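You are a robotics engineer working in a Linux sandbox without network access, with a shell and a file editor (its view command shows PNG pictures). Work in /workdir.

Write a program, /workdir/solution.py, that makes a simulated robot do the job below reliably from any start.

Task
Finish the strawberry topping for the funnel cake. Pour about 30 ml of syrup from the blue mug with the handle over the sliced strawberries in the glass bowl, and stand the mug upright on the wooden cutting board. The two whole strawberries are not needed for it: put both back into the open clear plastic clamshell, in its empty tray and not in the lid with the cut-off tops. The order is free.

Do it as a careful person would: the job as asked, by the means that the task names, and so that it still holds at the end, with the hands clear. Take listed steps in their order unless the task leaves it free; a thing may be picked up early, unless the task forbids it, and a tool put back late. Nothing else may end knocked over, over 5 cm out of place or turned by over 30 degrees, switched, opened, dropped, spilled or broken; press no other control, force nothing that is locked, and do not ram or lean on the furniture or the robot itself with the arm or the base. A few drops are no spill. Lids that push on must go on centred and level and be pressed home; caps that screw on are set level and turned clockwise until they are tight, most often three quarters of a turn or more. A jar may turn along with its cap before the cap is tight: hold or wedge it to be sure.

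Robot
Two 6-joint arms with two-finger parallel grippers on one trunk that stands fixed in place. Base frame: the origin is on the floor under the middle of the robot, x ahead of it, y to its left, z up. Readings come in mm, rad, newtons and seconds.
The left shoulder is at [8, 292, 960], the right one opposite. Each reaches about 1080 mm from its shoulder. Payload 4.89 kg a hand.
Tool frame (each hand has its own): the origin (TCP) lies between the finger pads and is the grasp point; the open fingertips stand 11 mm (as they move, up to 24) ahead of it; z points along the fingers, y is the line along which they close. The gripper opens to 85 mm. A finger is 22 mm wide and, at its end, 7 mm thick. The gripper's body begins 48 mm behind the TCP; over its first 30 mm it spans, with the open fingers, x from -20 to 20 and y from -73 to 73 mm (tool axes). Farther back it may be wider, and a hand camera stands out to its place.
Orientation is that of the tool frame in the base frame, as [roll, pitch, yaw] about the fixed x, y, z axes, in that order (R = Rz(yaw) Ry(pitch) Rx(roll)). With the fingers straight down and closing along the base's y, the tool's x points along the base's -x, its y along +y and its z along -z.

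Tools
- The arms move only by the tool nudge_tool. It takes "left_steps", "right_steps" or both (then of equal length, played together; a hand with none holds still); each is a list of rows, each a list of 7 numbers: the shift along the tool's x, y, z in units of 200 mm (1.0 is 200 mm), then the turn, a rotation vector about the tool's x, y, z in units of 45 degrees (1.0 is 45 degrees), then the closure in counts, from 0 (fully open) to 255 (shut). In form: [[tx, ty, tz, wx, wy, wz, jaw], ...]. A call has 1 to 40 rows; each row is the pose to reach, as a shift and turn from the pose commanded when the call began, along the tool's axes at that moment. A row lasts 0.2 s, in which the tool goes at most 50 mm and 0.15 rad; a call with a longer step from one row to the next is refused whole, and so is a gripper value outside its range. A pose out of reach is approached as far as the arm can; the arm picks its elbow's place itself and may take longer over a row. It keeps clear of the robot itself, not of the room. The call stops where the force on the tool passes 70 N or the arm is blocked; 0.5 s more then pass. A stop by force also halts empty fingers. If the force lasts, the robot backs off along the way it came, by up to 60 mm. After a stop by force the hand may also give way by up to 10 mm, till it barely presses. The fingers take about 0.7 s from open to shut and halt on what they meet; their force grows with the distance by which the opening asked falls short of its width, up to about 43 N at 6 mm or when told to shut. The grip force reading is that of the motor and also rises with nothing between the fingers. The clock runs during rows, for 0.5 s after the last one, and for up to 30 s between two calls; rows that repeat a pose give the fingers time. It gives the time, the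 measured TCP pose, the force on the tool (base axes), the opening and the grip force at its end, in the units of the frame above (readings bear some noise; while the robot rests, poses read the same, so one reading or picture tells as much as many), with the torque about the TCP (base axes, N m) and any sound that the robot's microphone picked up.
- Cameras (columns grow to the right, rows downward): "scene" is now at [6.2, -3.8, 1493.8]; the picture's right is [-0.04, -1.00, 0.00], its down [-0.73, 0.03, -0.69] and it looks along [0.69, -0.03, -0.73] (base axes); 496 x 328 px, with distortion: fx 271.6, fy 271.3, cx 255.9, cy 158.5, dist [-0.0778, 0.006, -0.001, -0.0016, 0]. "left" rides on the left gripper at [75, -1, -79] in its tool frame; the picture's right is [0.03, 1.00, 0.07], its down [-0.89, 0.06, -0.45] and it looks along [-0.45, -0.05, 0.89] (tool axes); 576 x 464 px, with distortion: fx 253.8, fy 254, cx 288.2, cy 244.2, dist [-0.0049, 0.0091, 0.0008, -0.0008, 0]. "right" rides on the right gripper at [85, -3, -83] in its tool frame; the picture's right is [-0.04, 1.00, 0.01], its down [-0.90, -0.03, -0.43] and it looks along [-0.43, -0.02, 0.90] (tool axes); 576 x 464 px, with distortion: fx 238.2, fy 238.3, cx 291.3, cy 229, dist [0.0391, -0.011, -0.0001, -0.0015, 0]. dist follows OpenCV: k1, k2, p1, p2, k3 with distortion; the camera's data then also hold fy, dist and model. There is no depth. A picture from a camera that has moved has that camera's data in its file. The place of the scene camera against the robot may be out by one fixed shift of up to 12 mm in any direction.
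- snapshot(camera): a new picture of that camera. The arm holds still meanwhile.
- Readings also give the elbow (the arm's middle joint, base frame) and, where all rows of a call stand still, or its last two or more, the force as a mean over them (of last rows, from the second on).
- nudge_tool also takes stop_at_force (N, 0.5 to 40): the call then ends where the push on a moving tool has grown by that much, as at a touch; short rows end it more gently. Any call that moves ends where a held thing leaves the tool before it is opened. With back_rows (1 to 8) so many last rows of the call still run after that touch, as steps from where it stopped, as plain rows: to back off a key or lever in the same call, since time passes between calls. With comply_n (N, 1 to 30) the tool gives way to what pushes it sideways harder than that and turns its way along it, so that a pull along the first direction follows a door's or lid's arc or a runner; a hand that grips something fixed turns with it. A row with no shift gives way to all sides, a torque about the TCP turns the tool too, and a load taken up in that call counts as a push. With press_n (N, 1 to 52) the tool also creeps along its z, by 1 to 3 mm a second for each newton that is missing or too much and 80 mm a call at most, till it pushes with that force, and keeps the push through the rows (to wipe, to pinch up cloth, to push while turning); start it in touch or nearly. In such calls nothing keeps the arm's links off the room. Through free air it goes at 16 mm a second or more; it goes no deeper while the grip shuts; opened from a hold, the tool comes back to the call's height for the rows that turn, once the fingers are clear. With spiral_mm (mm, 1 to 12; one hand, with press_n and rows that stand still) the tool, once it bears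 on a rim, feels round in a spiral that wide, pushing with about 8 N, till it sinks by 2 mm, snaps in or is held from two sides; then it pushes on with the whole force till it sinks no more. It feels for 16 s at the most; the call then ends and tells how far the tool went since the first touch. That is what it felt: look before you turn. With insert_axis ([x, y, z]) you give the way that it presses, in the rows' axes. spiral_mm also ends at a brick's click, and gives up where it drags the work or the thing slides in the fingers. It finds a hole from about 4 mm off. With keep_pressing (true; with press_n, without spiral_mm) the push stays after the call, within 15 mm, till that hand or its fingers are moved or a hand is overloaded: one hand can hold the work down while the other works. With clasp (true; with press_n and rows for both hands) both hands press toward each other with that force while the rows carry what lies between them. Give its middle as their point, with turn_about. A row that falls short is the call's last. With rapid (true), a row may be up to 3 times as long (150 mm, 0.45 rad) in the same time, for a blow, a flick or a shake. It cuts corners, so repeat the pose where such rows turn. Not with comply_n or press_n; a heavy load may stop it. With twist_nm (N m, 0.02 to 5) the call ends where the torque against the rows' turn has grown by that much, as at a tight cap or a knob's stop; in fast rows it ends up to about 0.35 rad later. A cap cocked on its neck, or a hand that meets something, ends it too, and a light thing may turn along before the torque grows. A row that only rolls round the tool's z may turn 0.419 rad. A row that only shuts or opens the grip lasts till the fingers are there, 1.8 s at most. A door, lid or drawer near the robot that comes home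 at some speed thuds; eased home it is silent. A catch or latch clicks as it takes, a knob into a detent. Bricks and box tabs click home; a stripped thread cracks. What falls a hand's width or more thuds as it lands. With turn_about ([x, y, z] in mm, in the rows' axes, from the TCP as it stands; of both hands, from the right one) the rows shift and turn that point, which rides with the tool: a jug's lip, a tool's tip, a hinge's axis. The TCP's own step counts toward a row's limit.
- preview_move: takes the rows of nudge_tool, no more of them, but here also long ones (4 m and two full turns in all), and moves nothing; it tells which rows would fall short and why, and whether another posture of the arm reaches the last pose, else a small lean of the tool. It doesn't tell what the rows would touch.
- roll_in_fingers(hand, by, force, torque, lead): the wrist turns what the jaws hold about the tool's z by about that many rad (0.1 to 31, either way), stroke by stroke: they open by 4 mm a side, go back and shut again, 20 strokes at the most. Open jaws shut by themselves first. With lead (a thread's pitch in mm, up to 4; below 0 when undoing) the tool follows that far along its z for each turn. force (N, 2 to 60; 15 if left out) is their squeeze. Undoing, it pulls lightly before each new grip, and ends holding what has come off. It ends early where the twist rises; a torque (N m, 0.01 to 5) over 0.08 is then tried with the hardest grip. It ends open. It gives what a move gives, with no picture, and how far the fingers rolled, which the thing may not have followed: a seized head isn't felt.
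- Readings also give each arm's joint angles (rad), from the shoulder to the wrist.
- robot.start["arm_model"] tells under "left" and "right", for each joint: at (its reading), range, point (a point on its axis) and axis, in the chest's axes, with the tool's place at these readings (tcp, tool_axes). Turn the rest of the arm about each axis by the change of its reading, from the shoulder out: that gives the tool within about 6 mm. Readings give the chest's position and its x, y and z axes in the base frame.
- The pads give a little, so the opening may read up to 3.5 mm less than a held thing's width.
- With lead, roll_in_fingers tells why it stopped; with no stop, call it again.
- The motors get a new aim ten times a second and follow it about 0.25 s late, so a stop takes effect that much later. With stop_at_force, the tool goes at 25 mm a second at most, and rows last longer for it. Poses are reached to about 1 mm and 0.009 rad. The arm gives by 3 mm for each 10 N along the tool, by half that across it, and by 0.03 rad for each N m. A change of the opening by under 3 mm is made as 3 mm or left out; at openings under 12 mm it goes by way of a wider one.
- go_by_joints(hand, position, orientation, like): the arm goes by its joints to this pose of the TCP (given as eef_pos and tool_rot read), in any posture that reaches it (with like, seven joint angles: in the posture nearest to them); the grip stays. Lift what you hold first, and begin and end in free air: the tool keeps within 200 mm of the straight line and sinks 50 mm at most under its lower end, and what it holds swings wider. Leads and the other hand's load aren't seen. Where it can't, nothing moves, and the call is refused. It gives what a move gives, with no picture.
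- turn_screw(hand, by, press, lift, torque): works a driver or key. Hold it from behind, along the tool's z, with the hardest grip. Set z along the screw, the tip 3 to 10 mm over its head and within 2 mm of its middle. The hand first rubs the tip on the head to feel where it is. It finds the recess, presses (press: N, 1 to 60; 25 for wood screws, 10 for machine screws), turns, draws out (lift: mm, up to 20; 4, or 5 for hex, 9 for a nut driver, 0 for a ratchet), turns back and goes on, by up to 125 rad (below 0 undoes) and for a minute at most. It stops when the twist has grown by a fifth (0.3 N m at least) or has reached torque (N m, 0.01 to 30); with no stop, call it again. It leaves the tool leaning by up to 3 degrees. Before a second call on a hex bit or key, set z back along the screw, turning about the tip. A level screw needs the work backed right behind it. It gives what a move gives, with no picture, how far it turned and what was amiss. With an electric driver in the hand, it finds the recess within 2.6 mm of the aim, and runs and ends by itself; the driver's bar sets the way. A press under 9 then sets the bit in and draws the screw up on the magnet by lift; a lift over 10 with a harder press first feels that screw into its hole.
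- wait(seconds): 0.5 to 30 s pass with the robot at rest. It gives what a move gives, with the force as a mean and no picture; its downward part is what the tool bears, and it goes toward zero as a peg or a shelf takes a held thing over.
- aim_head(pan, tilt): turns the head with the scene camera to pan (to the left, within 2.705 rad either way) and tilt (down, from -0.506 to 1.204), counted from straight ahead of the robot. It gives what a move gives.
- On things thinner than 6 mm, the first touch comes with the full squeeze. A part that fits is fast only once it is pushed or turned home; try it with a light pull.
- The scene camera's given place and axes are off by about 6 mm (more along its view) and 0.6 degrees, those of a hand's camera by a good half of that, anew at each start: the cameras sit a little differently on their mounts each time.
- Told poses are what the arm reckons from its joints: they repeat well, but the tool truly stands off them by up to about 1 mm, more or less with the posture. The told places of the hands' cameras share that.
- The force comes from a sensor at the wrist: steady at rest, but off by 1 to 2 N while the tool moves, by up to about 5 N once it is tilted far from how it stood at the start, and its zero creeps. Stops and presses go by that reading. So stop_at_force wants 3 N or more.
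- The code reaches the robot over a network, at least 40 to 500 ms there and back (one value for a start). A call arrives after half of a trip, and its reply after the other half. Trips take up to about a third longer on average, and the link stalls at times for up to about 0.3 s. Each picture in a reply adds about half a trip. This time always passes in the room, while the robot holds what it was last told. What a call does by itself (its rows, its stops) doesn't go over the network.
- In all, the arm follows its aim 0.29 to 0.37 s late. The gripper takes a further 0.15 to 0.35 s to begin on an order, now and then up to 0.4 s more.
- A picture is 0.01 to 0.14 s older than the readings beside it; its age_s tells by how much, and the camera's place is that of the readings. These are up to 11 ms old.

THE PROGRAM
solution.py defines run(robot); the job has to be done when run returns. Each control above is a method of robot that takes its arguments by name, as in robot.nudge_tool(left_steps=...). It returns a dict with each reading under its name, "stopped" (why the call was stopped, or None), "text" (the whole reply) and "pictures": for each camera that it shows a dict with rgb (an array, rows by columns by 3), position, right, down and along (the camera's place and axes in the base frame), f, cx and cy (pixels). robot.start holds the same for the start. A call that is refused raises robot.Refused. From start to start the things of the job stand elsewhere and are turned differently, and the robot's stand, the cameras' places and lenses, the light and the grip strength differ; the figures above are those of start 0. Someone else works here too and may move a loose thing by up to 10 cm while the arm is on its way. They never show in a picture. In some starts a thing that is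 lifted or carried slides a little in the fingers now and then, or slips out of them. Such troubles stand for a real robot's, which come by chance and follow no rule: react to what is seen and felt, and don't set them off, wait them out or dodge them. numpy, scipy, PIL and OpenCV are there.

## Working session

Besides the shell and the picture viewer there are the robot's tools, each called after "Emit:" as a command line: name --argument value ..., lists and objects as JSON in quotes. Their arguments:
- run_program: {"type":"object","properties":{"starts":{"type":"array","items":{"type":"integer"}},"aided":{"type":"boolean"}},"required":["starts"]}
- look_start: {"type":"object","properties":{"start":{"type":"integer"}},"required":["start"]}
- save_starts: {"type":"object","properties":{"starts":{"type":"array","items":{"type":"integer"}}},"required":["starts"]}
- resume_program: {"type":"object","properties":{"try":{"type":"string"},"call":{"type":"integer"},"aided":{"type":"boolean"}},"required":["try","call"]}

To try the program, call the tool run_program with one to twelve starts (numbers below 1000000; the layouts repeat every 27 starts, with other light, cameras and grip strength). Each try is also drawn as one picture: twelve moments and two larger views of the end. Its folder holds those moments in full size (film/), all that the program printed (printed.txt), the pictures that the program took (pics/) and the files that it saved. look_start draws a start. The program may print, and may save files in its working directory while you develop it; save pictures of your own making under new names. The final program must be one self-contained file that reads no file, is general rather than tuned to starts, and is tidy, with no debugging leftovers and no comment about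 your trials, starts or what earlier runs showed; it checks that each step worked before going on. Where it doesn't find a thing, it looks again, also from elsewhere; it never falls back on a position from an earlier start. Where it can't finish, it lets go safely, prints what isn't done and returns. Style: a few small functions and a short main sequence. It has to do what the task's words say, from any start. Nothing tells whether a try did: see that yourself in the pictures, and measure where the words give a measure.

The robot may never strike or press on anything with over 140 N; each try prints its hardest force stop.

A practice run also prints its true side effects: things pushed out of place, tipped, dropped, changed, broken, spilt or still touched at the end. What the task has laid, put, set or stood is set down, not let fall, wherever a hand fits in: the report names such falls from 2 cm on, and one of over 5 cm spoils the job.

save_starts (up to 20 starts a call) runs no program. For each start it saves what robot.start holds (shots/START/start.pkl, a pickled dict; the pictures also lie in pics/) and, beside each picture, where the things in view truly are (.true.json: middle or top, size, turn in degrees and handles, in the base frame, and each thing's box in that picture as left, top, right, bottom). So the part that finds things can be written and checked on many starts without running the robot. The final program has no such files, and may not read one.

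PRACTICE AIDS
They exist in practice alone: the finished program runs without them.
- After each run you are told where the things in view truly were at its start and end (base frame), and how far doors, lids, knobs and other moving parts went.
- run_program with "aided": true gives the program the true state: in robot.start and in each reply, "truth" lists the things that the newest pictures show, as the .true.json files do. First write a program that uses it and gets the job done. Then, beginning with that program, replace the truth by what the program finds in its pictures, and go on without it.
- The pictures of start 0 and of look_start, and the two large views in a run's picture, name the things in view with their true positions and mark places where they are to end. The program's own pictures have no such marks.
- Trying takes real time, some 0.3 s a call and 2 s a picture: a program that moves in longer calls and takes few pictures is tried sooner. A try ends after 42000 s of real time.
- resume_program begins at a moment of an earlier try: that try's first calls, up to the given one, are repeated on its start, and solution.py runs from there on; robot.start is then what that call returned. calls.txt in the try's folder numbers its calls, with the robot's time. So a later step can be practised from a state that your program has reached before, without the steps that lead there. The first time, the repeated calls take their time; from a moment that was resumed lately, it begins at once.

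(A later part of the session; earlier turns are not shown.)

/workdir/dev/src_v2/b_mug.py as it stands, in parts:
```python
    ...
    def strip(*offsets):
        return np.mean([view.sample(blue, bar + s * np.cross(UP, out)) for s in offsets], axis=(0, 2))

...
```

Emit:
run_program --starts '[54,61,66,67,82,64,111,114,116,123,124,122]'

```text
start 54: the program ran to its end; ended at 307 s after 258 calls; force stops 0; side effects: none; picture: runs/015_start54/film.png
truly, at the start (base frame, mm): mug middle [547.0, -404.0, 950.0], turned -129.0 degrees; glass bowl middle [888.0, -92.0, 946.0], turned -89.0 degrees; cutting board top [802.0, -123.0, 920.0], turned -89.0 degrees; strawberry middle [598.0, 18.0, 915.0], turned -89.0 degrees; strawberry clamshell middle [1086.0, 354.0, 921.0], turned 104.0 degrees; strawberry middle [588.0, 357.0, 923.0], turned 79.0 degrees
truly, at the end (base frame, mm): mug middle [788.0, -229.0, 968.0], turned -107.0 degrees; glass bowl middle [889.0, -91.0, 946.0], turned -89.0 degrees; cutting board top [802.0, -123.0, 920.0], turned -89.0 degrees; strawberry middle [1106.0, 342.0, 917.0], turned 80.0 degrees; strawberry clamshell middle [1086.0, 354.0, 921.0], turned 104.0 degrees; strawberry middle [1047.0, 339.0, 916.0], turned 76.0 degrees
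truly, parts that move: clamshell lid turns from 0 (shut) to 180 (open) degrees: 178.7 at the start, 178.7 to 179 on the way, 179 at the end; left island cupboard door turns from 0 (shut) to 108 (open) degrees: 0 at the start, 0 to 0 on the way, 0 at the end; top cutlery unit drawer slides from 0 (shut) to 475 (open) mm: 0 at the start, 0 to 0 on the way, 0 at the end; second cutlery unit drawer slides from 0 (shut) to 475 (open) mm: 0 at the start, 0 to 0 on the way, 0 at the end; top utensil unit drawer slides from 0 (shut) to 475 (open) mm: 0 at the start, 0 to 0 on the way, 0 at the end
Trouble: the fingers missed the strawberry
Both strawberries lie in the tray.
Poured 28 ml; the mug stands on the board.

start 61: the program ran to its end; ended at 547 s after 303 calls; force stops 0; side effects: berry broken; spilled 8 ml or g; something was spilt; picture: runs/015_start61/film.png
truly, at the start (base frame, mm): mug middle [560.0, -353.0, 940.0], turned -88.0 degrees; glass bowl middle [868.0, -82.0, 936.0], turned -89.0 degrees; cutting board top [782.0, -113.0, 911.0], turned -89.0 degrees; strawberry middle [577.0, 26.0, 905.0], turned -89.0 degrees; strawberry clamshell middle [683.0, 318.0, 911.0], turned 92.0 degrees; strawberry middle [715.0, 204.0, 914.0], turned -155.0 degrees
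truly, at the end (base frame, mm): mug middle [780.0, -228.0, 958.0], turned -76.0 degrees; glass bowl middle [869.0, -81.0, 936.0], turned -89.0 degrees; cutting board top [782.0, -113.0, 911.0], turned -89.0 degrees; strawberry middle [714.0, 345.0, 909.0], turned 55.0 degrees; strawberry clamshell middle [681.0, 323.0, 911.0], turned 91.0 degrees; strawberry middle [649.0, 324.0, 904.0], turned 74.0 degrees; strawberry top middle [614.0, 477.0, 904.0], turned 69.0 degrees; strawberry top middle [640.0, 470.0, 915.0], turned 54.0 degrees; strawberry top middle [616.0, 418.0, 904.0], turned 70.0 degrees
truly, parts that move: clamshell lid turns from 0 (shut) to 180 (open) degrees: 178.9 at the start, 178.3 to 179 on the way, 178.6 at the end; top utensil unit drawer slides from 0 (shut) to 475 (open) mm: 0 at the start, 0 to 0 on the way, 0 at the end
Trouble: the fingers missed the strawberry
Trouble: stopped in row 1 (left hand): the held thing left the tool; the commanded pose is now the measured one
Trouble: a finger met something beside the strawberry
Poured 34 ml; the mug stands on the board.
Both strawberries lie in the tray.
DEV GUARD stopped the run

start 66: the program ran to its end; ended at 403 s after 262 calls; force stops 0; side effects: berry broken; picture: runs/015_start66/film.png
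truly, at the start (base frame, mm): mug middle [504.0, -223.0, 949.0], turned -9.0 degrees; glass bowl middle [875.0, -171.0, 944.0], turned -93.0 degrees; cutting board top [786.0, -195.0, 919.0], turned -93.0 degrees; strawberry middle [592.0, -41.0, 914.0], turned -93.0 degrees; strawberry clamshell middle [1064.0, 169.0, 920.0], turned -42.0 degrees; strawberry middle [440.0, -30.0, 922.0], turned -94.0 degrees
truly, at the end (base frame, mm): mug middle [783.0, -313.0, 967.0], turned -69.0 degrees; glass bowl middle [875.0, -171.0, 944.0], turned -93.0 degrees; cutting board top [786.0, -195.0, 919.0], turned -93.0 degrees; strawberry middle [1090.0, 193.0, 915.0], turned 62.0 degrees; strawberry clamshell middle [1064.0, 169.0, 920.0], turned -42.0 degrees; strawberry middle [1053.0, 146.0, 915.0], turned 64.0 degrees
truly, parts that move: top cutlery unit drawer slides from 0 (shut) to 475 (open) mm: 0 at the start, 0 to 0 on the way, 0 at the end; scraps tub lid turns from 0 (shut) to 108 (open) degrees: -0 at the start, -0 to -0 on the way, -0 at the end; clamshell lid turns from 0 (shut) to 180 (open) degrees: 180 at the start, 180 to 180 on the way, 180 at the end; left island cupboard door turns from 0 (shut) to 108 (open) degrees: 0 at the start, 0 to 0 on the way, 0 at the end
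Trouble: the fingers missed the strawberry
Both strawberries lie in the tray.
Poured 30 ml; the mug stands on the board.

start 67: the program ran to its end; ended at 414 s after 332 calls; force stops 0; side effects: none; picture: runs/015_start67/film.png
truly, at the start (base frame, mm): mug middle [574.0, -522.0, 954.0], turned -138.0 degrees; glass bowl middle [840.0, -111.0, 949.0], turned -84.0 degrees; cutting board top [756.0, -149.0, 924.0], turned -84.0 degrees; strawberry middle [541.0, -26.0, 919.0], turned -84.0 degrees; strawberry clamshell middle [894.0, 346.0, 925.0], turned 25.0 degrees; strawberry middle [485.0, 242.0, 927.0], turned -176.0 degrees
truly, at the end (base frame, mm): mug middle [760.0, -270.0, 972.0], turned -95.0 degrees; glass bowl middle [840.0, -111.0, 949.0], turned -84.0 degrees; cutting board top [756.0, -149.0, 924.0], turned -84.0 degrees; strawberry middle [870.0, 369.0, 921.0], turned 85.0 degrees; strawberry clamshell middle [894.0, 346.0, 925.0], turned 25.0 degrees; strawberry middle [909.0, 320.0, 922.0], turned -17.0 degrees
truly, parts that move: kitchen scale tare button slides from 0 (shut) to 2 (open) mm: -0 at the start, -0 to -0 on the way, -0 at the end; top utensil unit drawer slides from 0 (shut) to 475 (open) mm: 0 at the start, 0 to 0 on the way, 0 at the end; clamshell lid turns from 0 (shut) to 180 (open) degrees: 180 at the start, 180 to 180 on the way, 180 at the end; scraps tub lid turns from 0 (shut) to 108 (open) degrees: -0 at the start, -0 to -0 on the way, -0 at the end; top cutlery unit drawer slides from 0 (shut) to 475 (open) mm: 0 at the start, 0 to 0 on the way, 0 at the end; second cutlery unit drawer slides from 0 (shut) to 475 (open) mm: 0 at the start, 0 to 0 on the way, 0 at the end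; scraps tub handle turns from -138 (shut) to 138 (open) degrees: -138 at the start, -138 to -138 on the way, -138 at the end; left island cupboard door turns from 0 (shut) to 108 (open) degrees: 0 at the start, 0 to 0 on the way, 0 at the end
Trouble: the fingers missed the strawberry
Both strawberries lie in the tray.
Trouble: only 22 ml are poured so far
Poured 45 ml; the mug stands on the board.

start 82: the program ran to its end; ended at 532 s after 292 calls; force stops 0; side effects: berry broken; berry broken; picture: runs/015_start82/film.png
truly, at the start (base frame, mm): mug middle [634.0, -481.0, 939.0], turned -90.0 degrees; glass bowl middle [863.0, -68.0, 935.0], turned -87.0 degrees; cutting board top [778.0, -102.0, 910.0], turned -87.0 degrees; strawberry middle [569.0, 32.0, 904.0], turned -87.0 degrees; strawberry clamshell middle [688.0, 274.0, 910.0], turned 116.0 degrees; strawberry middle [407.0, 223.0, 913.0], turned -158.0 degrees; strawberry top middle [589.0, 332.0, 902.0], turned 96.0 degrees; strawberry top middle [562.0, 383.0, 904.0], turned 99.0 degrees; strawberry top middle [586.0, 390.0, 913.0], turned 81.0 degrees; strawberry top middle [607.0, 366.0, 902.0], turned 100.0 degrees; strawberry top middle [644.0, 356.0, 902.0], turned 107.0 degrees; clamshell lid middle [633.0, 388.0, 905.0], turned to 180.0 degrees (shut 0.0, open 180.0)
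truly, at the end (base frame, mm): mug middle [780.0, -197.0, 957.0], turned -62.0 degrees; glass bowl middle [863.0, -68.0, 935.0], turned -87.0 degrees; cutting board top [778.0, -102.0, 910.0], turned -87.0 degrees; strawberry middle [707.0, 297.0, 906.0], turned 73.0 degrees; strawberry clamshell middle [688.0, 274.0, 910.0], turned 116.0 degrees; strawberry middle [392.0, 258.0, 904.0], turned 154.0 degrees; strawberry top middle [562.0, 383.0, 904.0], turned 99.0 degrees; strawberry top middle [589.0, 332.0, 902.0], turned 96.0 degrees; strawberry top middle [586.0, 390.0, 913.0], turned 81.0 degrees; strawberry top middle [607.0, 366.0, 902.0], turned 100.0 degrees; strawberry top middle [644.0, 356.0, 902.0], turned 107.0 degrees; strawberry top middle [622.0, 403.0, 903.0], turned 86.0 degrees; clamshell lid middle [633.0, 388.0, 905.0], turned to 180.0 degrees (shut 0.0, open 180.0); strawberry top middle [645.0, 388.0, 898.0], turned 163.0 degrees; top cutlery unit drawer middle [656.0, 500.0, 772.0], slid to 0.0 (shut 0.0, open 475.0)
truly, parts that move: clamshell lid turns from 0 (shut) to 180 (open) degrees: 180 at the start, 180 to 180 on the way, 180 at the end; top utensil unit drawer slides from 0 (shut) to 475 (open) mm: 0 at the start, 0 to 0 on the way, 0 at the end; kitchen scale tare button slides from 0 (shut) to 2 (open) mm: -0 at the start, -0 to -0 on the way, -0 at the end; second utensil unit drawer slides from 0 (shut) to 475 (open) mm: 0 at the start, 0 to 0 on the way, 0 at the end; top cutlery unit drawer slides from 0 (shut) to 475 (open) mm: 0 at the start, 0 to 0 on the way, 0 at the end
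Trouble: the fingers missed the strawberry
Trouble: the fingers missed the strawberry
Trouble: the fingers missed the strawberry
Poured 32 ml; the mug stands on the board.
Trouble: the fingers missed the strawberry
Trouble: the fingers missed the strawberry
DEV GUARD stopped the run

start 64: the program ran to its end; ended at 329 s after 271 calls; force stops 0; side effects: berry broken; picture: runs/015_start64/film.png
truly, at the start (base frame, mm): mug middle [626.0, -268.0, 956.0], turned -54.0 degrees; glass bowl middle [909.0, -23.0, 952.0], turned -85.0 degrees; cutting board top [824.0, -60.0, 927.0], turned -85.0 degrees; strawberry middle [611.0, 67.0, 921.0], turned -85.0 degrees; strawberry clamshell middle [1095.0, 403.0, 927.0], turned -116.0 degrees; strawberry middle [514.0, 328.0, 929.0], turned 106.0 degrees
truly, at the end (base frame, mm): mug middle [836.0, -152.0, 974.0], turned -63.0 degrees; glass bowl middle [909.0, -23.0, 952.0], turned -85.0 degrees; cutting board top [824.0, -60.0, 927.0], turned -85.0 degrees; strawberry middle [1122.0, 404.0, 923.0], turned 85.0 degrees; strawberry clamshell middle [1095.0, 403.0, 927.0], turned -116.0 degrees; strawberry middle [1063.0, 420.0, 923.0], turned 88.0 degrees
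truly, parts that move: clamshell lid turns from 0 (shut) to 180 (open) degrees: 180 at the start, 180 to 180 on the way, 180 at the end; top cutlery unit drawer slides from 0 (shut) to 475 (open) mm: 0 at the start, 0 to 0 on the way, 0 at the end; second cutlery unit drawer slides from 0 (shut) to 475 (open) mm: 0 at the start, 0 to 0 on the way, 0 at the end; kitchen scale tare button slides from 0 (shut) to 2 (open) mm: -0 at the start, -0 to -0 on the way, -0 at the end; top utensil unit drawer slides from 0 (shut) to 475 (open) mm: 0 at the start, 0 to 0 on the way, 0 at the end
Trouble: the fingers missed the strawberry
Both strawberries lie in the tray.
Poured 27 ml; the mug stands on the board.

start 111: the program ran to its end; ended at 316 s after 228 calls; force stops 0; side effects: none; picture: runs/015_start111/film.png
truly, at the start (base frame, mm): mug middle [446.0, -458.0, 950.0], turned -139.0 degrees; glass bowl middle [772.0, -117.0, 946.0], turned -95.0 degrees; cutting board top [683.0, -138.0, 920.0], turned -95.0 degrees; strawberry middle [494.0, 22.0, 915.0], turned -95.0 degrees; strawberry clamshell middle [1097.0, 326.0, 921.0], turned -50.0 degrees; strawberry middle [574.0, 364.0, 923.0], turned 0.0 degrees
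truly, at the end (base frame, mm): mug middle [666.0, -247.0, 968.0], turned -111.0 degrees; glass bowl middle [772.0, -116.0, 946.0], turned -95.0 degrees; cutting board top [683.0, -138.0, 920.0], turned -95.0 degrees; strawberry middle [1132.0, 317.0, 917.0], turned 94.0 degrees; strawberry clamshell middle [1097.0, 327.0, 921.0], turned -50.0 degrees; strawberry middle [1067.0, 308.0, 917.0], turned -165.0 degrees; teaspoon middle [592.0, -481.0, 909.0], turned 22.0 degrees
truly, parts that move: top utensil unit drawer slides from 0 (shut) to 475 (open) mm: 0 at the start, 0 to 0 on the way, 0 at the end; scraps tub lid turns from 0 (shut) to 108 (open) degrees: -0 at the start, -0 to -0 on the way, -0 at the end; clamshell lid turns from 0 (shut) to 180 (open) degrees: 180 at the start, 180 to 180 on the way, 180 at the end; left island cupboard door turns from 0 (shut) to 108 (open) degrees: 0 at the start, 0 to 0 on the way, 0 at the end; top cutlery unit drawer slides from 0 (shut) to 475 (open) mm: 0 at the start, 0 to 0 on the way, 0 at the end; second cutlery unit drawer slides from 0 (shut) to 475 (open) mm: 0 at the start, 0 to 0 on the way, 0 at the end; second utensil unit drawer slides from 0 (shut) to 475 (open) mm: 0 at the start, 0 to 0 on the way, 0 at the end
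Both strawberries lie in the tray.
Poured 31 ml; the mug stands on the board.

start 114: the program ran to its end; ended at 339 s after 260 calls; force stops 0; side effects: none; picture: runs/015_start114/film.png
truly, at the start (base frame, mm): mug middle [495.0, -182.0, 951.0], turned -175.0 degrees; glass bowl middle [868.0, -136.0, 947.0], turned -86.0 degrees; cutting board top [783.0, -171.0, 922.0], turned -86.0 degrees; strawberry middle [572.0, -40.0, 917.0], turned -86.0 degrees; strawberry clamshell middle [854.0, 290.0, 922.0], turned -101.0 degrees; strawberry middle [671.0, 219.0, 925.0], turned -112.0 degrees
truly, at the end (base frame, mm): mug middle [766.0, -272.0, 969.0], turned -144.0 degrees; glass bowl middle [868.0, -136.0, 947.0], turned -86.0 degrees; cutting board top [783.0, -171.0, 922.0], turned -86.0 degrees; strawberry middle [880.0, 285.0, 919.0], turned 80.0 degrees; strawberry clamshell middle [854.0, 290.0, 922.0], turned -101.0 degrees; strawberry middle [807.0, 299.0, 919.0], turned -106.0 degrees
truly, parts that move: kitchen scale tare button slides from 0 (shut) to 2 (open) mm: -0 at the start, -0 to -0 on the way, -0 at the end; clamshell lid turns from 0 (shut) to 180 (open) degrees: 180 at the start, 180 to 180 on the way, 180 at the end; top cutlery unit drawer slides from 0 (shut) to 475 (open) mm: 0 at the start, 0 to 0 on the way, 0 at the end
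Trouble: the fingers missed the strawberry
Both strawberries lie in the tray.
Poured 38 ml; the mug stands on the board.

start 116: the program ran to its end; ended at 482 s after 271 calls; force stops 0; side effects: none; picture: runs/015_start116/film.png
truly, at the start (base frame, mm): mug middle [605.0, -447.0, 952.0], turned -27.0 degrees; glass bowl middle [868.0, -143.0, 948.0], turned -93.0 degrees; cutting board top [780.0, -168.0, 922.0], turned -93.0 degrees; strawberry middle [586.0, -13.0, 917.0], turned -93.0 degrees; strawberry clamshell middle [945.0, 225.0, 923.0], turned 10.0 degrees; strawberry middle [723.0, 133.0, 925.0], turned -145.0 degrees
truly, at the end (base frame, mm): mug middle [784.0, -251.0, 970.0], turned 34.0 degrees; glass bowl middle [868.0, -143.0, 948.0], turned -93.0 degrees; cutting board top [780.0, -168.0, 922.0], turned -93.0 degrees; strawberry middle [946.0, 199.0, 919.0], turned 71.0 degrees; strawberry clamshell middle [945.0, 225.0, 923.0], turned 10.0 degrees; strawberry middle [735.0, 111.0, 917.0], turned -137.0 degrees
truly, parts that move: top utensil unit drawer slides from 0 (shut) to 475 (open) mm: 0 at the start, 0 to 0 on the way, 0 at the end; clamshell lid turns from 0 (shut) to 180 (open) degrees: 180 at the start, 180 to 180 on the way, 180 at the end; top cutlery unit drawer slides from 0 (shut) to 475 (open) mm: 0 at the start, 0 to 0 on the way, 0 at the end; left island cupboard door turns from 0 (shut) to 108 (open) degrees: 0 at the start, 0 to 0 on the way, 0 at the end; second cutlery unit drawer slides from 0 (shut) to 475 (open) mm: 0 at the start, 0 to 0 on the way, 0 at the end; second utensil unit drawer slides from 0 (shut) to 475 (open) mm: 0 at the start, 0 to 0 on the way, 0 at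 the end
Trouble: the fingers missed the strawberry
Trouble: a finger met something beside the strawberry
Trouble: a finger met something beside the strawberry
Poured 30 ml; the mug stands on the board.
Trouble: a finger met something beside the strawberry
Trouble: a finger met something beside the strawberry
Trouble: a finger met something beside the strawberry
DEV GUARD stopped the run

start 123: the program ran to its end; ended at 277 s after 218 calls; force stops 0; side effects: none; picture: runs/015_start123/film.png
truly, at the start (base frame, mm): mug middle [464.0, -487.0, 955.0], turned -179.0 degrees; glass bowl middle [820.0, -184.0, 951.0], turned -89.0 degrees; cutting board top [734.0, -214.0, 925.0], turned -89.0 degrees; strawberry middle [530.0, -72.0, 920.0], turned -89.0 degrees; strawberry clamshell middle [828.0, 155.0, 926.0], turned 93.0 degrees; strawberry middle [463.0, 103.0, 928.0], turned 83.0 degrees; strawberry slice middle [786.0, -224.0, 972.0], turned -121.0 degrees
truly, at the end (base frame, mm): mug middle [713.0, -320.0, 973.0], turned -145.0 degrees; glass bowl middle [820.0, -184.0, 951.0], turned -89.0 degrees; cutting board top [734.0, -214.0, 925.0], turned -89.0 degrees; strawberry middle [816.0, 156.0, 922.0], turned 72.0 degrees; strawberry clamshell middle [828.0, 155.0, 926.0], turned 93.0 degrees; strawberry middle [880.0, 154.0, 924.0], turned 170.0 degrees
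truly, parts that move: top utensil unit drawer slides from 0 (shut) to 475 (open) mm: 0 at the start, 0 to 0 on the way, 0 at the end; clamshell lid turns from 0 (shut) to 180 (open) degrees: 180 at the start, 180 to 180 on the way, 180 at the end; top cutlery unit drawer slides from 0 (shut) to 475 (open) mm: 0 at the start, 0 to 0 on the way, 0 at the end; left island cupboard door turns from 0 (shut) to 108 (open) degrees: 0 at the start, 0 to 0 on the way, 0 at the end; second cutlery unit drawer slides from 0 (shut) to 475 (open) mm: 0 at the start, 0 to 0 on the way, 0 at the end
Both strawberries lie in the tray.
Poured 35 ml; the mug stands on the board.

start 124: the program ran to its end; ended at 382 s after 202 calls; force stops 0; side effects: berry broken; picture: runs/015_start124/film.png
truly, at the start (base frame, mm): mug middle [637.0, -160.0, 945.0], turned -55.0 degrees; glass bowl middle [898.0, -69.0, 940.0], turned -84.0 degrees; cutting board top [815.0, -107.0, 915.0], turned -84.0 degrees; strawberry middle [599.0, 15.0, 910.0], turned -84.0 degrees; strawberry clamshell middle [978.0, 404.0, 916.0], turned 139.0 degrees; strawberry middle [790.0, 232.0, 918.0], turned -3.0 degrees
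truly, at the end (base frame, mm): mug middle [828.0, -219.0, 963.0], turned -62.0 degrees; glass bowl middle [898.0, -69.0, 940.0], turned -84.0 degrees; cutting board top [815.0, -107.0, 915.0], turned -84.0 degrees; strawberry middle [601.0, 29.0, 910.0], turned -104.0 degrees; strawberry clamshell middle [978.0, 404.0, 916.0], turned 139.0 degrees; strawberry middle [790.0, 232.0, 918.0], turned -3.0 degrees; cutting board middle [892.0, -74.0, 906.0], turned -84.0 degrees; left island cupboard door middle [504.0, 66.0, 508.0], turned to 0.0 degrees (shut 0.0, open 108.0)
truly, parts that move: clamshell lid turns from 0 (shut) to 180 (open) degrees: 178.9 at the start, 178.9 to 178.9 on the way, 178.9 at the end; scraps tub lid turns from 0 (shut) to 108 (open) degrees: -0 at the start, -0 to -0 on the way, -0 at the end; top cutlery unit drawer slides from 0 (shut) to 475 (open) mm: 0 at the start, 0 to 0 on the way, 0 at the end; scraps tub handle turns from -138 (shut) to 138 (open) degrees: -138 at the start, -138 to -138 on the way, -138 at the end; left island cupboard door turns from 0 (shut) to 108 (open) degrees: 0 at the start, 0 to 0 on the way, 0 at the end
Trouble: stopped in row 1 (left hand): the held thing left the tool; the commanded pose is now the measured one
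Trouble: the fingers missed the strawberry
Trouble: the fingers missed the strawberry
Poured 34 ml; the mug stands on the board.
Trouble: the fingers missed the strawberry
Trouble: the fingers missed the strawberry
DEV GUARD stopped the run

start 122: the program ran to its end; ended at 363 s after 288 calls; force stops 0; side effects: berry broken; picture: runs/015_start122/film.png
truly, at the start (base frame, mm): mug middle [427.0, -270.0, 950.0], turned 134.0 degrees; glass bowl middle [757.0, -97.0, 946.0], turned -87.0 degrees; cutting board top [672.0, -131.0, 921.0], turned -87.0 degrees; strawberry middle [463.0, 2.0, 915.0], turned -87.0 degrees; strawberry clamshell middle [1011.0, 304.0, 921.0], turned -24.0 degrees; strawberry middle [494.0, 205.0, 924.0], turned 134.0 degrees
truly, at the end (base frame, mm): mug middle [678.0, -207.0, 968.0], turned 72.0 degrees; glass bowl middle [757.0, -97.0, 946.0], turned -87.0 degrees; cutting board top [672.0, -131.0, 921.0], turned -87.0 degrees; strawberry middle [1008.0, 270.0, 917.0], turned 80.0 degrees; strawberry clamshell middle [1011.0, 304.0, 921.0], turned -24.0 degrees; strawberry middle [1020.0, 329.0, 918.0], turned -89.0 degrees; teaspoon middle [642.0, -552.0, 910.0], turned -24.0 degrees
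truly, parts that move: scraps tub lid turns from 0 (shut) to 108 (open) degrees: -0 at the start, -0 to -0 on the way, -0 at the end; clamshell lid turns from 0 (shut) to 180 (open) degrees: 180 at the start, 180 to 180 on the way, 180 at the end; second cutlery unit drawer slides from 0 (shut) to 475 (open) mm: 0 at the start, 0 to 0 on the way, 0 at the end
Trouble: the fingers missed the strawberry
Both strawberries lie in the tray.
Trouble: the mug is not where it was
Poured 36 ml; the mug stands on the board.
```

```bash
cd /workdir && cat > dev/t16.py <<'E'
import glob,re,sys
for r in sorted(glob.glob(sys.argv[1])):
    o=[];on=False
    for l in open(r+'/notes.txt'):
        if l.startswith('berry'): o.append('\n   '+l.strip()[6:56]+' |'); on=True
        if l.startswith('TROUBLE'): o.append(l.strip()[8:36])
        if l.startswith('left jaw') and o:
            c=l.split('[')[1].split(']')[0].split(); g,f=l.split(']')[1].split()[:2]
            if float(c[-1])<38: o.append(f'{float(c[-1]):.1f}:{g}/{f}')
        if l.startswith('left at') and o:
            g,f=map(float,l.split(']')[2].split()[:2])
            if g<33.5: o.append(f'({g}/{f})'+('L' if 'left the' in l else ''))
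    print(r,*o)
E
python3 dev/t16.py 'runs/015*'; tail -qn1 runs/015*/notes.txt
```

```text
runs/015_start111 
   [490.6  22.9 920.1] 26.15 36.35 172.05 slant 2.53  | 30.2:30.4/0.0 29.2:29.6/0.0 28.2:28.8/2.0 27.2:28.8/2.5 (28.8/2.5) (28.8/2.6) (28.8/2.3) (28.8/2.7) (28.8/2.3) (28.8/2.5) 
   [571.8 362.8 920.1] 24.66 31.05 -179.08 slant 3.03 | 30.0:30.0/0.1 29.0:29.2/0.2 28.0:28.4/0.0 27.0:27.2/0.2 26.0:26.4/0.4 25.0:25.2/5.0 (25.2/4.6) (25.2/4.7) (25.2/4.8) (25.2/4.3) (25.2/4.2) (25.2/4.0)
runs/015_start114 
   [569.4 -40.8 922.2] 28.61 39.8 179.5 slant 2.43 -2 | 31.8:32.5/0.2 30.8:30.8/0.0 29.8:29.7/0.2 28.8:29.1/1.1 27.8:28.8/1.4 26.8:28.3/2.8 (28.3/3.4) (28.3/3.1) (28.3/3.0) (28.3/3.4) (28.3/2.6) (28.3/3.7) 
   [670.3 218.8 922.2] 29.13 32.17 61.41 slant 0.98 - | 34.1:33.6/0.1 33.1:32.8/0.2 32.1:31.9/0.1 31.1:30.8/0.1 30.1:30.0/0.1 29.1:28.8/0.2 28.1:28.0/0.0 27.1:26.9/0.0 26.1:26.0/0.1 25.1:24.9/0.0 24.1:24.1/0.0 23.1:22.7/0.1 22.1:22.1/0.2 21.1:20.7/0.0 20.1:19.9/0.0 19.1:19.3/0.0 the fingers missed the straw 33.3:33.3/0.1 (33.3/0.0) 
   [647.4 242.2 922.2] 29.64 39.12 134.84 slant 0.48  | 33.8:33.3/0.1 32.8:32.5/0.1 31.8:31.1/0.0 30.8:30.5/0.1 29.8:30.0/0.4 28.8:29.7/0.9 27.8:29.1/3.2 (29.1/2.3) (29.1/2.4) (29.1/3.0) (29.1/2.7) (29.1/2.6) (29.1/2.4)
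runs/015_start116 
   [587.   -8.9 922.6] 27.54 38.26 172.47 slant 2.58  | 31.5:31.2/0.0 30.5:30.3/0.1 29.5:29.7/0.2 28.5:28.8/1.1 27.5:28.8/2.5 (28.8/2.2) (28.8/1.4) (28.8/2.0) (28.8/2.1) (28.8/1.9) (28.8/2.7) 
   [725.1 138.8 922.6] 27.34 31.13 -140.4 slant 0.98  | 35.6:36.0/0.1 34.6:34.5/0.0 33.6:33.3/0.0 32.6:32.4/0.0 31.6:31.2/0.1 30.6:30.3/0.0 29.6:29.1/0.0 28.6:28.5/0.0 27.6:27.3/0.1 26.6:26.4/0.0 25.6:25.2/0.1 24.6:24.3/0.0 23.6:23.1/0.1 22.6:22.5/0.1 21.6:21.3/0.1 20.6:20.4/0.1 19.6:19.2/0.0 the fingers missed the straw 33.2:33.3/0.2 (33.3/0.1) 
   [739.  115.4 922.6] 27.93 36.96 126.1 slant 0.53 - | a finger met something besid 
   [738.4 115.5 922.6] 27.54 37.56 130.73 slant 0.43  | a finger met something besid 
   [738.2 115.5 922.6] 27.89 37.07 126.87 slant 0.53  | a finger met something besid 
   [738.4 115.6 922.6] 27.72 37.22 130.81 slant 0.43  | a finger met something besid 
   [738.3 115.5 922.6] 27.78 36.87 127.88 slant 0.48  | a finger met something besid
runs/015_start122 
   [491.  204.2 920.6] 26.3 31.54 142.39 slant 0.18 - | 31.2:31.2/0.0 30.2:30.4/0.0 29.2:29.3/0.1 28.2:28.4/0.2 27.2:27.3/0.0 26.2:26.4/0.2 25.2:25.3/0.0 24.2:24.4/0.2 23.2:23.1/0.1 22.2:22.4/0.0 21.2:21.1/0.0 20.2:20.5/0.1 19.2:19.1/0.1 the fingers missed the straw 33.1:33.2/0.0 (33.2/0.1) 
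   [464.4 215.9 920.6] 26.77 37.19 160.82 slant 3.03  | 29.7:29.9/0.0 28.7:29.3/0.0 27.7:27.5/0.7 26.7:27.3/1.5 25.7:26.8/2.5 (26.8/3.0) (26.8/2.1) (26.8/2.2) (26.8/2.3) (26.8/2.2) (26.8/2.5) 
   [458.8   3.5 920.6] 27.45 37.48 -179.56 slant 2.33 | 30.0:30.4/0.1 29.0:29.7/0.0 28.0:28.8/1.4 27.0:27.5/0.1 26.0:25.5/0.0 25.0:24.9/0.6 24.0:24.4/0.7 23.0:23.1/4.4 (23.1/5.1) (23.1/4.6) (23.1/4.8) (23.1/4.8) (23.1/4.4) (23.1/4.4) the mug is not where it was 
runs/015_start123 
   [467.6 100.2 925.2] 25.95 30.28 82.65 slant 1.03 - | 30.3:30.4/0.1 29.3:29.3/0.0 28.3:28.4/0.1 27.3:28.0/1.0 26.3:27.6/0.7 25.3:25.2/0.1 24.3:23.9/0.1 23.3:23.2/0.1 22.3:22.4/0.6 21.3:21.6/0.6 20.3:21.6/1.6 19.3:21.1/3.9 (21.1/3.6) (21.1/3.8) (21.1/3.9) (21.1/4.0) (21.1/3.4) (19.2/0.3)L 35.2:35.1/0.0 
   [533.2 -74.1 925.2] 25.88 35.41 178.21 slant 2.38  | 28.8:29.3/0.2 27.8:28.4/2.3 (28.4/2.1) (28.4/2.4) (28.4/2.3) (28.4/1.9) (28.4/1.8) (28.4/2.3)
runs/015_start124 
   [596.2  19.5 915.2] 28.41 38.06 -175.7 slant 2.43  | 31.6:31.3/0.0 30.6:30.4/0.2 29.6:29.6/0.1 28.6:29.3/0.8 27.6:23.2/16.3 (28.1/0.1)L stopped in row 1 (left hand) 
   [596.1  22.7 915.2] 24.32 37.97 -178.29 slant 2.48 | 27.2:27.3/0.0 26.2:26.4/0.0 25.2:25.5/0.5 24.2:25.2/1.7 23.2:23.2/0.0 22.2:22.3/0.3 21.2:22.0/1.6 20.2:20.3/0.6 19.2:20.3/2.1 the fingers missed the straw 34.3:34.8/0.1 
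   [596.   25.9 915.2] 19.53 37.81 177.82 slant 2.53  | 22.7:22.3/0.0 21.7:21.2/0.0 20.7:20.3/0.0 19.7:20.0/1.9 the fingers missed the straw 34.0:33.9/0.1 
   [596.7  28.7 915.2] 19.58 37.2 174.52 slant 2.63 - | 23.1:23.2/0.0 22.1:21.5/0.0 21.1:20.9/0.4 20.1:20.3/0.9 19.1:20.0/1.6 the fingers missed the straw 34.0:33.6/0.1 
   [597.7  31.2 915.2] 19.75 37.99 169.29 slant 2.68  | 23.2:23.2/0.1 22.2:22.3/0.0 21.2:21.2/0.0 20.2:20.3/0.9 19.2:23.2/0.7 the fingers missed the straw 33.1:33.1/0.1 (33.1/0.0) 
   [598.2  33.9 915.2] 17.66 37.33 168.22 slant 2.73  |
runs/015_start54 
   [593.3  19.  920.8] 27.92 38.09 176.19 slant 2.58  | 30.8:30.3/0.0 29.8:29.7/0.4 28.8:29.1/0.9 27.8:28.8/1.6 26.8:27.9/3.1 (27.9/3.0) (27.9/2.6) (27.9/2.9) (27.9/2.5) (27.9/3.2) (27.9/2.8) 
   [584.  354.1 920.8] 27.2 31.97 78.3 slant 1.63 -27 | 31.2:31.2/0.0 30.2:30.3/0.2 29.2:29.1/0.0 28.2:28.5/0.1 27.2:27.3/0.0 26.2:26.4/0.0 25.2:25.2/0.0 24.2:24.3/0.0 23.2:23.1/0.1 22.2:22.5/0.1 21.2:21.3/0.1 20.2:20.4/0.0 19.2:19.2/0.0 the fingers missed the straw 33.2:33.3/0.0 (33.3/0.0) 
   [600.2 308.3 920.8] 28.79 36.56 57.73 slant 1.93 - | 31.8:32.1/0.1 30.8:31.2/0.0 29.8:29.7/0.1 28.8:28.8/1.0 27.8:28.5/1.6 26.8:27.9/2.9 (27.9/2.3) (27.9/2.4) (27.9/2.7) (27.9/2.3) (27.9/2.7) (27.9/2.9)
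runs/015_start61 
   [576.4  28.1 909.9] 28.02 37.29 177.62 slant 2.53  | 30.4:30.5/0.1 29.4:29.7/0.5 28.4:29.2/0.9 27.4:28.4/2.5 (28.4/2.3) (28.4/2.2) (28.4/2.6) (28.4/2.8) (28.4/2.4) (28.4/3.1) 
   [715.6 206.  909.9] 26.59 31.58 -155.39 slant 2.38 | 30.5:30.8/0.0 29.5:28.9/0.0 28.5:28.1/0.0 27.5:26.7/0.1 26.5:25.9/0.2 25.5:25.1/0.0 24.5:24.0/0.0 23.5:23.2/0.1 22.5:21.9/0.0 21.5:21.3/0.1 20.5:20.0/0.1 19.5:19.2/0.1 the fingers missed the straw 33.2:33.2/0.0 (33.2/0.2) 
   [685.9 200.3 909.9] 25.79 35.92 -163.46 slant 2.53 | 29.2:30.0/0.1 28.2:28.1/0.3 27.2:27.5/0.7 26.2:26.7/0.1 25.2:25.1/0.2 24.2:24.8/1.3 23.2:33.2/0.0 22.2:25.7/0.0 21.2:21.9/0.7 20.2:20.8/6.2 (18.9/20.8)L stopped in row 1 (left hand) 32.9:32.4/0.0 (32.4/0.1) 
   [681.2 220.3 909.9] 28.27 36.29 -168.33 slant 2.63 | a finger met something besid 
   [680.5 220.5 909.9] 28.28 36.35 -170.18 slant 2.63 | 31.0:31.3/0.1 30.0:30.5/0.0 29.0:29.7/0.4 28.0:28.9/2.2 27.0:28.4/3.6 (28.4/2.6) (28.4/2.9) (28.4/3.2) (28.4/3.5) (28.4/2.4) (28.4/3.8)
runs/015_start64 
   [609.4  71.  926.7] 27.15 37.06 -178.21 slant 2.53 | 30.5:30.4/0.0 29.5:29.6/0.5 28.5:29.1/0.5 27.5:27.2/0.3 26.5:26.8/0.5 25.5:26.0/2.0 24.5:32.5/1.5 23.5:24.8/3.1 (24.8/2.3) (24.8/2.3) (24.8/2.3) (24.8/2.6) (24.8/2.4) (24.8/2.2) 
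   [512.5 329.7 926.7] 26.87 31.38 111.38 slant 0.98  | 32.0:32.5/0.0 31.0:30.8/0.1 30.0:29.6/0.1 29.0:28.8/0.1 28.0:28.1/0.0 27.0:26.8/0.2 26.0:26.0/0.1 25.0:24.8/0.1 24.0:24.0/0.2 23.0:22.8/0.1 22.0:22.0/0.0 21.0:20.8/0.1 20.0:20.0/0.0 the fingers missed the straw 34.0:34.0/0.0 
   [468.6 343.9 926.7] 30.29 36.63 106.07 slant 1.13  | 33.9:34.4/0.1 32.9:33.5/0.1 31.9:32.5/0.0 30.9:31.2/0.1 29.9:30.4/0.0 28.9:29.6/0.4 27.9:28.8/2.2 26.9:28.8/2.0 25.9:28.1/5.2 (28.1/4.7) (28.1/4.6) (28.1/5.6) (28.1/4.9) (28.1/5.2) (28.1/4.6)
runs/015_start66 
   [442.2 -30.  919.1] 27.54 30.9 86.01 slant 0.98 -2 | 32.1:32.4/0.0 31.1:30.8/0.0 30.1:29.5/0.1 29.1:28.8/0.0 28.1:27.5/0.1 27.1:26.8/0.1 26.1:25.6/0.0 25.1:24.8/0.0 24.1:23.6/0.1 23.1:22.9/0.0 22.1:21.6/0.1 21.1:20.9/0.0 20.1:19.6/0.2 19.1:18.7/0.1 the fingers missed the straw 32.7:32.8/0.1 (32.8/0.0) 
   [592.2 -40.6 919.1] 28.19 39.27 173.72 slant 2.53  | 30.9:31.1/0.1 29.9:30.4/0.1 28.9:29.5/0.2 27.9:28.4/0.1 26.9:27.2/0.1 25.9:25.6/0.1 24.9:24.8/0.1 23.9:23.9/1.1 22.9:23.6/1.5 21.9:23.2/3.9 (23.2/3.7) (23.2/4.4) (22.9/3.3) (22.9/3.9) (22.9/3.4) (22.9/3.2) 
   [426.6 -59.8 919.1] 29.26 36.56 118.68 slant 0.13  | 32.4:32.4/0.0 31.4:31.1/0.1 30.4:30.4/0.1 29.4:29.2/0.1 28.4:28.8/0.5 27.4:27.5/5.2 (27.5/5.2) (27.5/4.8) (27.5/5.4) (27.5/5.2) (27.5/5.0) (27.5/5.1)
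runs/015_start67 
   [486.7 242.2 923.6] 27.04 32.46 -176.75 slant 2.68 | 30.6:30.4/0.1 29.6:29.2/0.0 28.6:28.4/0.0 27.6:27.2/0.1 26.6:26.4/0.8 25.6:26.0/0.9 24.6:24.8/0.1 23.6:23.6/0.0 22.6:22.8/0.1 21.6:22.0/0.1 20.6:21.2/0.0 19.6:19.2/0.0 the fingers missed the straw 33.2:33.2/0.1 (33.2/0.1) 
   [512.  244.7 923.6] 25.65 37.38 -171.88 slant 2.63 | 28.7:28.4/0.1 27.7:27.2/0.0 26.7:26.4/0.7 25.7:26.0/1.7 24.7:26.0/2.0 23.7:25.2/4.5 (25.2/4.7) (25.2/4.3) (25.2/4.4) (25.2/4.9) (25.2/4.3) (25.2/4.0) 
   [541.1 -25.8 923.6] 28.53 38.2 -177.31 slant 2.33  | 31.8:32.0/0.0 30.8:31.2/0.0 29.8:30.0/0.0 28.8:29.2/1.5 27.8:28.8/2.1 26.8:28.4/3.7 (28.0/4.2) (28.0/3.6) (28.0/4.2) (28.0/4.0) (28.0/4.0) (28.0/3.4) only 22 ml are poured so far
runs/015_start82 
   [569.1  35.2 909.6] 27.57 38.58 177.65 slant 2.53  | 30.5:30.5/0.0 29.5:29.7/0.4 28.5:29.1/0.6 27.5:27.2/0.1 26.5:26.3/0.0 25.5:25.2/0.0 24.5:24.4/1.0 23.5:24.1/1.8 22.5:23.2/0.5 21.5:23.2/8.1 (23.2/7.5) (23.2/7.6) (23.2/7.4) (23.2/7.9) (23.2/7.3) (23.2/7.9) 
   [409.5 226.  909.6] 27.08 31.02 -162.37 slant 0.98 | 34.8:35.3/0.1 33.8:33.3/0.1 32.8:32.5/0.1 31.8:31.6/0.1 30.8:30.5/0.1 29.8:29.7/0.0 28.8:28.3/0.0 27.8:27.7/0.0 26.8:26.3/0.1 25.8:25.5/0.1 24.8:24.4/0.0 23.8:23.5/0.1 22.8:22.4/0.0 21.8:21.6/0.0 20.8:20.4/0.0 19.8:19.6/0.1 the fingers missed the straw 33.6:33.6/0.0 
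   [397.7 262.1 909.6] 28.22 37.07 69.13 slant 1.48 - | 31.8:31.9/0.0 30.8:30.8/0.0 29.8:30.0/0.0 28.8:29.1/0.0 27.8:28.3/1.1 26.8:27.2/0.1 25.8:26.0/0.1 24.8:25.2/0.1 23.8:24.4/0.9 22.8:23.2/0.1 21.8:21.6/0.1 20.8:20.7/0.2 19.8:20.4/1.9 the fingers missed the straw 34.4:33.9/0.0 
   [396.2 262.1 909.6] 20.5 35.41 70.94 slant 1.48 -2 | 23.9:24.4/0.2 22.9:23.2/0.0 21.9:22.4/0.0 20.9:21.6/0.1 19.9:20.4/1.1 the fingers missed the straw 34.4:33.9/0.1 
   [395.5 262.2 909.6] 20.49 34.8 69.55 slant 1.48 -2 | 23.8:24.1/0.1 22.8:22.7/0.1 21.8:21.6/0.1 20.8:20.7/0.7 19.8:20.4/0.7 the fingers missed the straw 34.4:33.9/0.1 
   [395.3 262.  909.6] 19.73 35.3 70.52 slant 1.48 -2 | 23.8:23.2/0.1 22.8:23.2/0.2 21.8:21.6/0.1 20.8:20.7/0.6 19.8:20.4/1.4 the fingers missed the straw 34.4:33.9/0.1 
   [394.4 262.3 909.6] 20.36 35.93 72.04 slant 1.43 - |
END @316s/88min
END @339s/94min
END @482s/168min
END @363s/94min
END @277s/80min
END @382s/118min
END @307s/84min
END @547s/169min
END @329s/86min
END @403s/102min
END @414s/128min
END @532s/172min
```

```bash
cd /workdir && sed -n 28,62p runs/015_start82/calls.txt | cut -c1-170; grep -n "jaw\|^berry" runs/015_start82/notes.txt | head -40 | cut -c1-100; cat dev/x2.py | head -30
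```

```text
28 54.2 s snapshot
29 54.9 s preview_move
30 59.0 s nudge_tool
31 60.9 s nudge_tool
32 62.6 s nudge_tool
33 62.9 s snapshot
34 68.0 s nudge_tool
35 70.7 s nudge_tool
36 72.8 s nudge_tool
37 74.7 s nudge_tool
38 77.2 s nudge_tool
39 79.5 s nudge_tool
40 81.8 s nudge_tool
41 84.1 s nudge_tool
42 86.2 s nudge_tool
43 88.8 s nudge_tool
44 90.9 s nudge_tool
45 92.6 s nudge_tool
46 94.5 s nudge_tool
47 101.0 s nudge_tool
48 101.3 s snapshot
49 105.3 s preview_move
50 105.6 s preview_move
51 105.9 s preview_move
52 106.2 s preview_move
53 106.5 s preview_move
54 106.8 s preview_move
55 107.1 s preview_move
56 107.3 s preview_move
57 107.6 s preview_move
58 107.9 s preview_move
59 108.2 s preview_move
60 108.5 s preview_move
61 108.8 s preview_move
62 109.0 s preview_move
33:berry [569.1  35.2 909.6] 27.57 38.58 177.65 slant 2.53 -26.54 @54s/6min
35:left jaw [56] 56.3 0.0 @61s/7min
39:left jaw [35.5 30.5] 30.5 0.0 @71s/9min
40:left jaw [34.5 29.5] 29.7 0.4 @73s/9min
41:left jaw [33.5 28.5] 29.1 0.6 @75s/10min
42:left jaw [32.5 27.5] 27.2 0.1 @77s/10min
43:left jaw [31.5 26.5] 26.3 0.0 @80s/11min
44:left jaw [30.5 25.5] 25.2 0.0 @82s/11min
45:left jaw [29.5 24.5] 24.4 1.0 @84s/12min
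46:left jaw [28.5 23.5] 24.1 1.8 @86s/12min
47:left jaw [27.5 22.5] 23.2 0.5 @89s/13min
48:left jaw [26.5 21.5] 23.2 8.1 @91s/13min
80:left jaw [39.2] 38.9 0.1 @128s/20min
83:left jaw [85] 85.1 0.1 @134s/21min
93:berry [409.5 226.  909.6] 27.08 31.02 -162.37 slant 0.98 -29.96 @146s/24min
95:left jaw [56] 56.3 0.0 @151s/24min
99:left jaw [39.8 34.8] 35.3 0.1 @160s/26min
100:left jaw [38.8 33.8] 33.3 0.1 @162s/27min
101:left jaw [37.8 32.8] 32.5 0.1 @164s/27min
102:left jaw [36.8 31.8] 31.6 0.1 @167s/28min
103:left jaw [35.8 30.8] 30.5 0.1 @169s/28min
104:left jaw [34.8 29.8] 29.7 0.0 @172s/29min
105:left jaw [33.8 28.8] 28.3 0.0 @174s/29min
106:left jaw [32.8 27.8] 27.7 0.0 @177s/30min
107:left jaw [31.8 26.8] 26.3 0.1 @179s/30min
108:left jaw [30.8 25.8] 25.5 0.1 @181s/31min
109:left jaw [29.8 24.8] 24.4 0.0 @184s/31min
110:left jaw [28.8 23.8] 23.5 0.1 @186s/31min
111:left jaw [27.8 22.8] 22.4 0.0 @188s/32min
112:left jaw [26.8 21.8] 21.6 0.0 @190s/32min
113:left jaw [25.8 20.8] 20.4 0.0 @192s/33min
114:left jaw [24.8 19.8] 19.6 0.1 @195s/33min
116:left jaw [33.6] 33.6 0.0 @198s/34min
118:left jaw [85] 84.8 0.1 @203s/35min
128:berry [397.7 262.1 909.6] 28.22 37.07 69.13 slant 1.48 -27.91 @218s/38min
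130:left jaw [56] 56.0 0.0 @223s/39min
134:left jaw [36.8 31.8] 31.9 0.0 @233s/41min
135:left jaw [35.8 30.8] 30.8 0.0 @235s/41min
136:left jaw [34.8 29.8] 30.0 0.0 @238s/42min
137:left jaw [33.8 28.8] 29.1 0.0 @240s/42min

def run(robot):
    left, right = Arm(robot, "left"), Arm(robot, "right")
    job = SimpleNamespace(counter=COUNTER, board=None, bowl=None, tray=None, full=None, poured=0.0)
    left.park()
    serve_syrup(right, job)
    right.go(right.p + 60 * UP)
    right.look_from(job.bowl + 230 * UP, right.R)
    for k in range(4):
        robot.wait(seconds=10); right.look()
    right.park()
```

```bash
cd /workdir && cat > dev/g0.py <<'E'
import numpy as np, cv2
def J(g): return int(round(3*(85-g)))
class G:
    def __init__(s,robot): s.r=robot; s.t=robot.start['time_s']; s.n=0
    def rep(s,tag,d,text=False):
        print(tag,'->',d['left_finger_gap'],d['left_gripper_force'],'dt %.1f'%(d['time_s']-s.t),d['stopped'] or '', d['text'][:int(text)] if text else ''); s.t=d['time_s']; s.d=d; return d
    def jaw(s,*gs,text=False,move=0,**k):
        s.j=J(gs[-1])
        return s.rep([round(g,1) for g in (gs if len(gs)<5 else (gs[0],len(gs),gs[-1]))],s.r.nudge_tool(left_steps=[[move*(i%2)/200,0,0,0,0,0,J(g)] for i,g in enumerate(gs)],**k),text)
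    def wait(s,t=1): return s.rep('wait',s.r.wait(seconds=t))
    def up(s,mm,n=4): return s.rep('up %g'%mm,s.r.nudge_tool(left_steps=[[0,0,-mm*(i+1)/n/200,0,0,0,s.j] for i in range(n)]))
    def pic(s):
        p=s.r.snapshot(camera='left')['pictures']['left']; cv2.imwrite(f'g{s.n}.png',np.ascontiguousarray(p['rgb'][:,:,::-1])); s.n+=1
E
cat dev/g0.py - > solution.py <<'E'
def run(robot):
    g=G(robot)
    g.jaw(50,text=900)
    for x in (49,48.33,47.67,45,44.33,43): g.jaw(x,text=0)
    g.jaw(50)
    g.jaw(*np.arange(49.67,45.3,-1/3),text=300)
    g.jaw(50)
    g.jaw(*np.arange(49.67,45.3,-1/3),move=0.5,text=300)
    g.jaw(50)
    g.jaw(46,49,move=0.5)
    g.jaw(54)
    g.jaw(50,53,move=0.5,rapid=True)
    g.wait()
E
```

```text
(no output)
```

Emit:
resume_program --try "015_start82" --call 34

```text
start 82: the program ran to its end; ended at 98 s after 16 calls; force stops 0; side effects: none; picture: runs/016_start82/film.png
truly, at the start (base frame, mm): mug middle [634.0, -481.0, 939.0], turned -90.0 degrees; glass bowl middle [863.0, -68.0, 935.0], turned -87.0 degrees; cutting board top [778.0, -102.0, 910.0], turned -87.0 degrees; strawberry middle [569.0, 32.0, 904.0], turned -87.0 degrees; strawberry clamshell middle [688.0, 274.0, 910.0], turned 116.0 degrees; strawberry middle [407.0, 223.0, 913.0], turned -158.0 degrees; strawberry top middle [589.0, 332.0, 902.0], turned 96.0 degrees; strawberry top middle [562.0, 383.0, 904.0], turned 99.0 degrees; strawberry top middle [586.0, 390.0, 913.0], turned 81.0 degrees; strawberry top middle [607.0, 366.0, 902.0], turned 100.0 degrees; strawberry top middle [644.0, 356.0, 902.0], turned 107.0 degrees; clamshell lid middle [633.0, 388.0, 905.0], turned to 180.0 degrees (shut 0.0, open 180.0)
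truly, at the end (base frame, mm): mug middle [634.0, -481.0, 939.0], turned -90.0 degrees; glass bowl middle [863.0, -68.0, 935.0], turned -87.0 degrees; cutting board top [778.0, -102.0, 910.0], turned -87.0 degrees; strawberry middle [569.0, 32.0, 904.0], turned -87.0 degrees; strawberry clamshell middle [688.0, 274.0, 910.0], turned 116.0 degrees; strawberry middle [407.0, 223.0, 913.0], turned -158.0 degrees; strawberry slice middle [834.0, -50.0, 947.0], turned 162.0 degrees; strawberry top middle [589.0, 332.0, 902.0], turned 96.0 degrees; strawberry slice middle [869.0, -31.0, 942.0], turned -83.0 degrees; strawberry slice middle [862.0, -40.0, 948.0], turned 113.0 degrees; strawberry slice middle [860.0, -64.0, 951.0], turned -80.0 degrees; cutting board middle [857.0, -73.0, 901.0], turned -87.0 degrees; tablespoon middle [907.0, 33.0, 920.0], turned -175.0 degrees; strawberry top middle [644.0, 356.0, 902.0], turned 107.0 degrees; strawberry top middle [607.0, 366.0, 902.0], turned 100.0 degrees; strawberry slice middle [893.0, -53.0, 946.0], turned 7.0 degrees
truly, parts that move: clamshell lid turns from 0 (shut) to 180 (open) degrees: 180 at the start, 180 to 180 on the way, 180 at the end; top utensil unit drawer slides from 0 (shut) to 475 (open) mm: 0 at the start, 0 to 0 on the way, 0 at the end
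[50] -> 50.4 0.0 dt 1.5  time_s: 69.5
left_eef_pos: [572.1, 35.2, 920.3]
left_tool_rot: [3.142, -0.3, 3.109]
left_force: [0.9, 1.0, 0.8]
left_mean force: [0.53, 0.78, 0.99]
left_torque: [-0.12, 0.09, 0.06]
left_finger_gap: 50.4
left_gripper_force: 0.0
left_joint angles: [0.393, 0.559, 0.0, 1.381, 1.658, 1.466, 0.346]
left_elbow: [264.9, 326.9, 1319.9]
right_eef_pos: [399.3, -599.1, 1250.8]
right_tool_rot: [-3.14, 0.0, 1.798]
right_force: [-0.2, 0.0, -0.3]
right_mean force: [-0.1, -0.14, -0.21]
right_torque: [-0.01, -0.01, -0.01]
right_finger_gap: 85.1
right_gripper_force: 0.2
right_joint angles: [-0.841, -0.267, 0.0, 1.52, 1.251, 1.573, 0.503]
right_elbow: [-10.1, -331.0, 1369.8]
left joints allow a turn about the tool's z of: [3.316, -2.618]
chest position: [0.1, 0.1, 960.1]
chest axes: [[1.0, 0.0, 0.0], [0.0, 1.0, 0.0], [0.0, 0.0, 1.0]]
head pan, tilt: [-0.171, 0.838]
[49] -> 50.4 0.1 dt 1.1  
[48.3] -> 50.4 0.0 dt 1.1  
[47.7] -> 47.3 0.0 dt 1.7  
[45] -> 44.5 0.0 dt 1.7  
[44.3] -> 44.5 0.1 dt 1.1  
[43] -> 44.5 0.0 dt 1.1  
[50] -> 50.4 0.0 dt 1.3  
[np.float64(49.7), 14, np.float64(45.3)] -> 44.5 0.1 dt 4.4  time_s: 83.0
left_eef_pos: [572.1, 35.2, 920.3]
left_tool_rot: [3.142, -0.3, 3.109]
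left_force: [0.6, 0.7, 1.0]
left_mean force: [0.54, 0.8, 0.99]
left_torque: [-0.08, 0.03, 0.05]
left_finger_gap: 44.5
left_gripper_force: 0.1
left_joint angles: [0.393, 0.559, 0.0, 1.381, 1.658, 1.466, 0.346]
left_el
[50] -> 50.4 0.0 dt 1.5  
[np.float64(49.7), 14, np.float64(45.3)] -> 44.5 0.0 dt 4.3  time_s: 88.8
left_eef_pos: [572.1, 35.2, 920.3]
left_tool_rot: [3.142, -0.3, 3.109]
left_force: [0.7, 0.8, 1.1]
left_torque: [-0.08, 0.04, 0.06]
left_finger_gap: 44.5
left_gripper_force: 0.0
left_joint angles: [0.393, 0.559, 0.0, 1.381, 1.658, 1.466, 0.346]
left_elbow: [264.9, 326.9, 1319.9]
right_e
[50] -> 50.4 0.0 dt 1.5  
[46, 49] -> 49.3 0.0 dt 2.3  
[54] -> 54.3 0.0 dt 1.3  
[50, 53] -> 53.5 0.1 dt 2.1  
wait -> 53.5 0.1 dt 1.8
```

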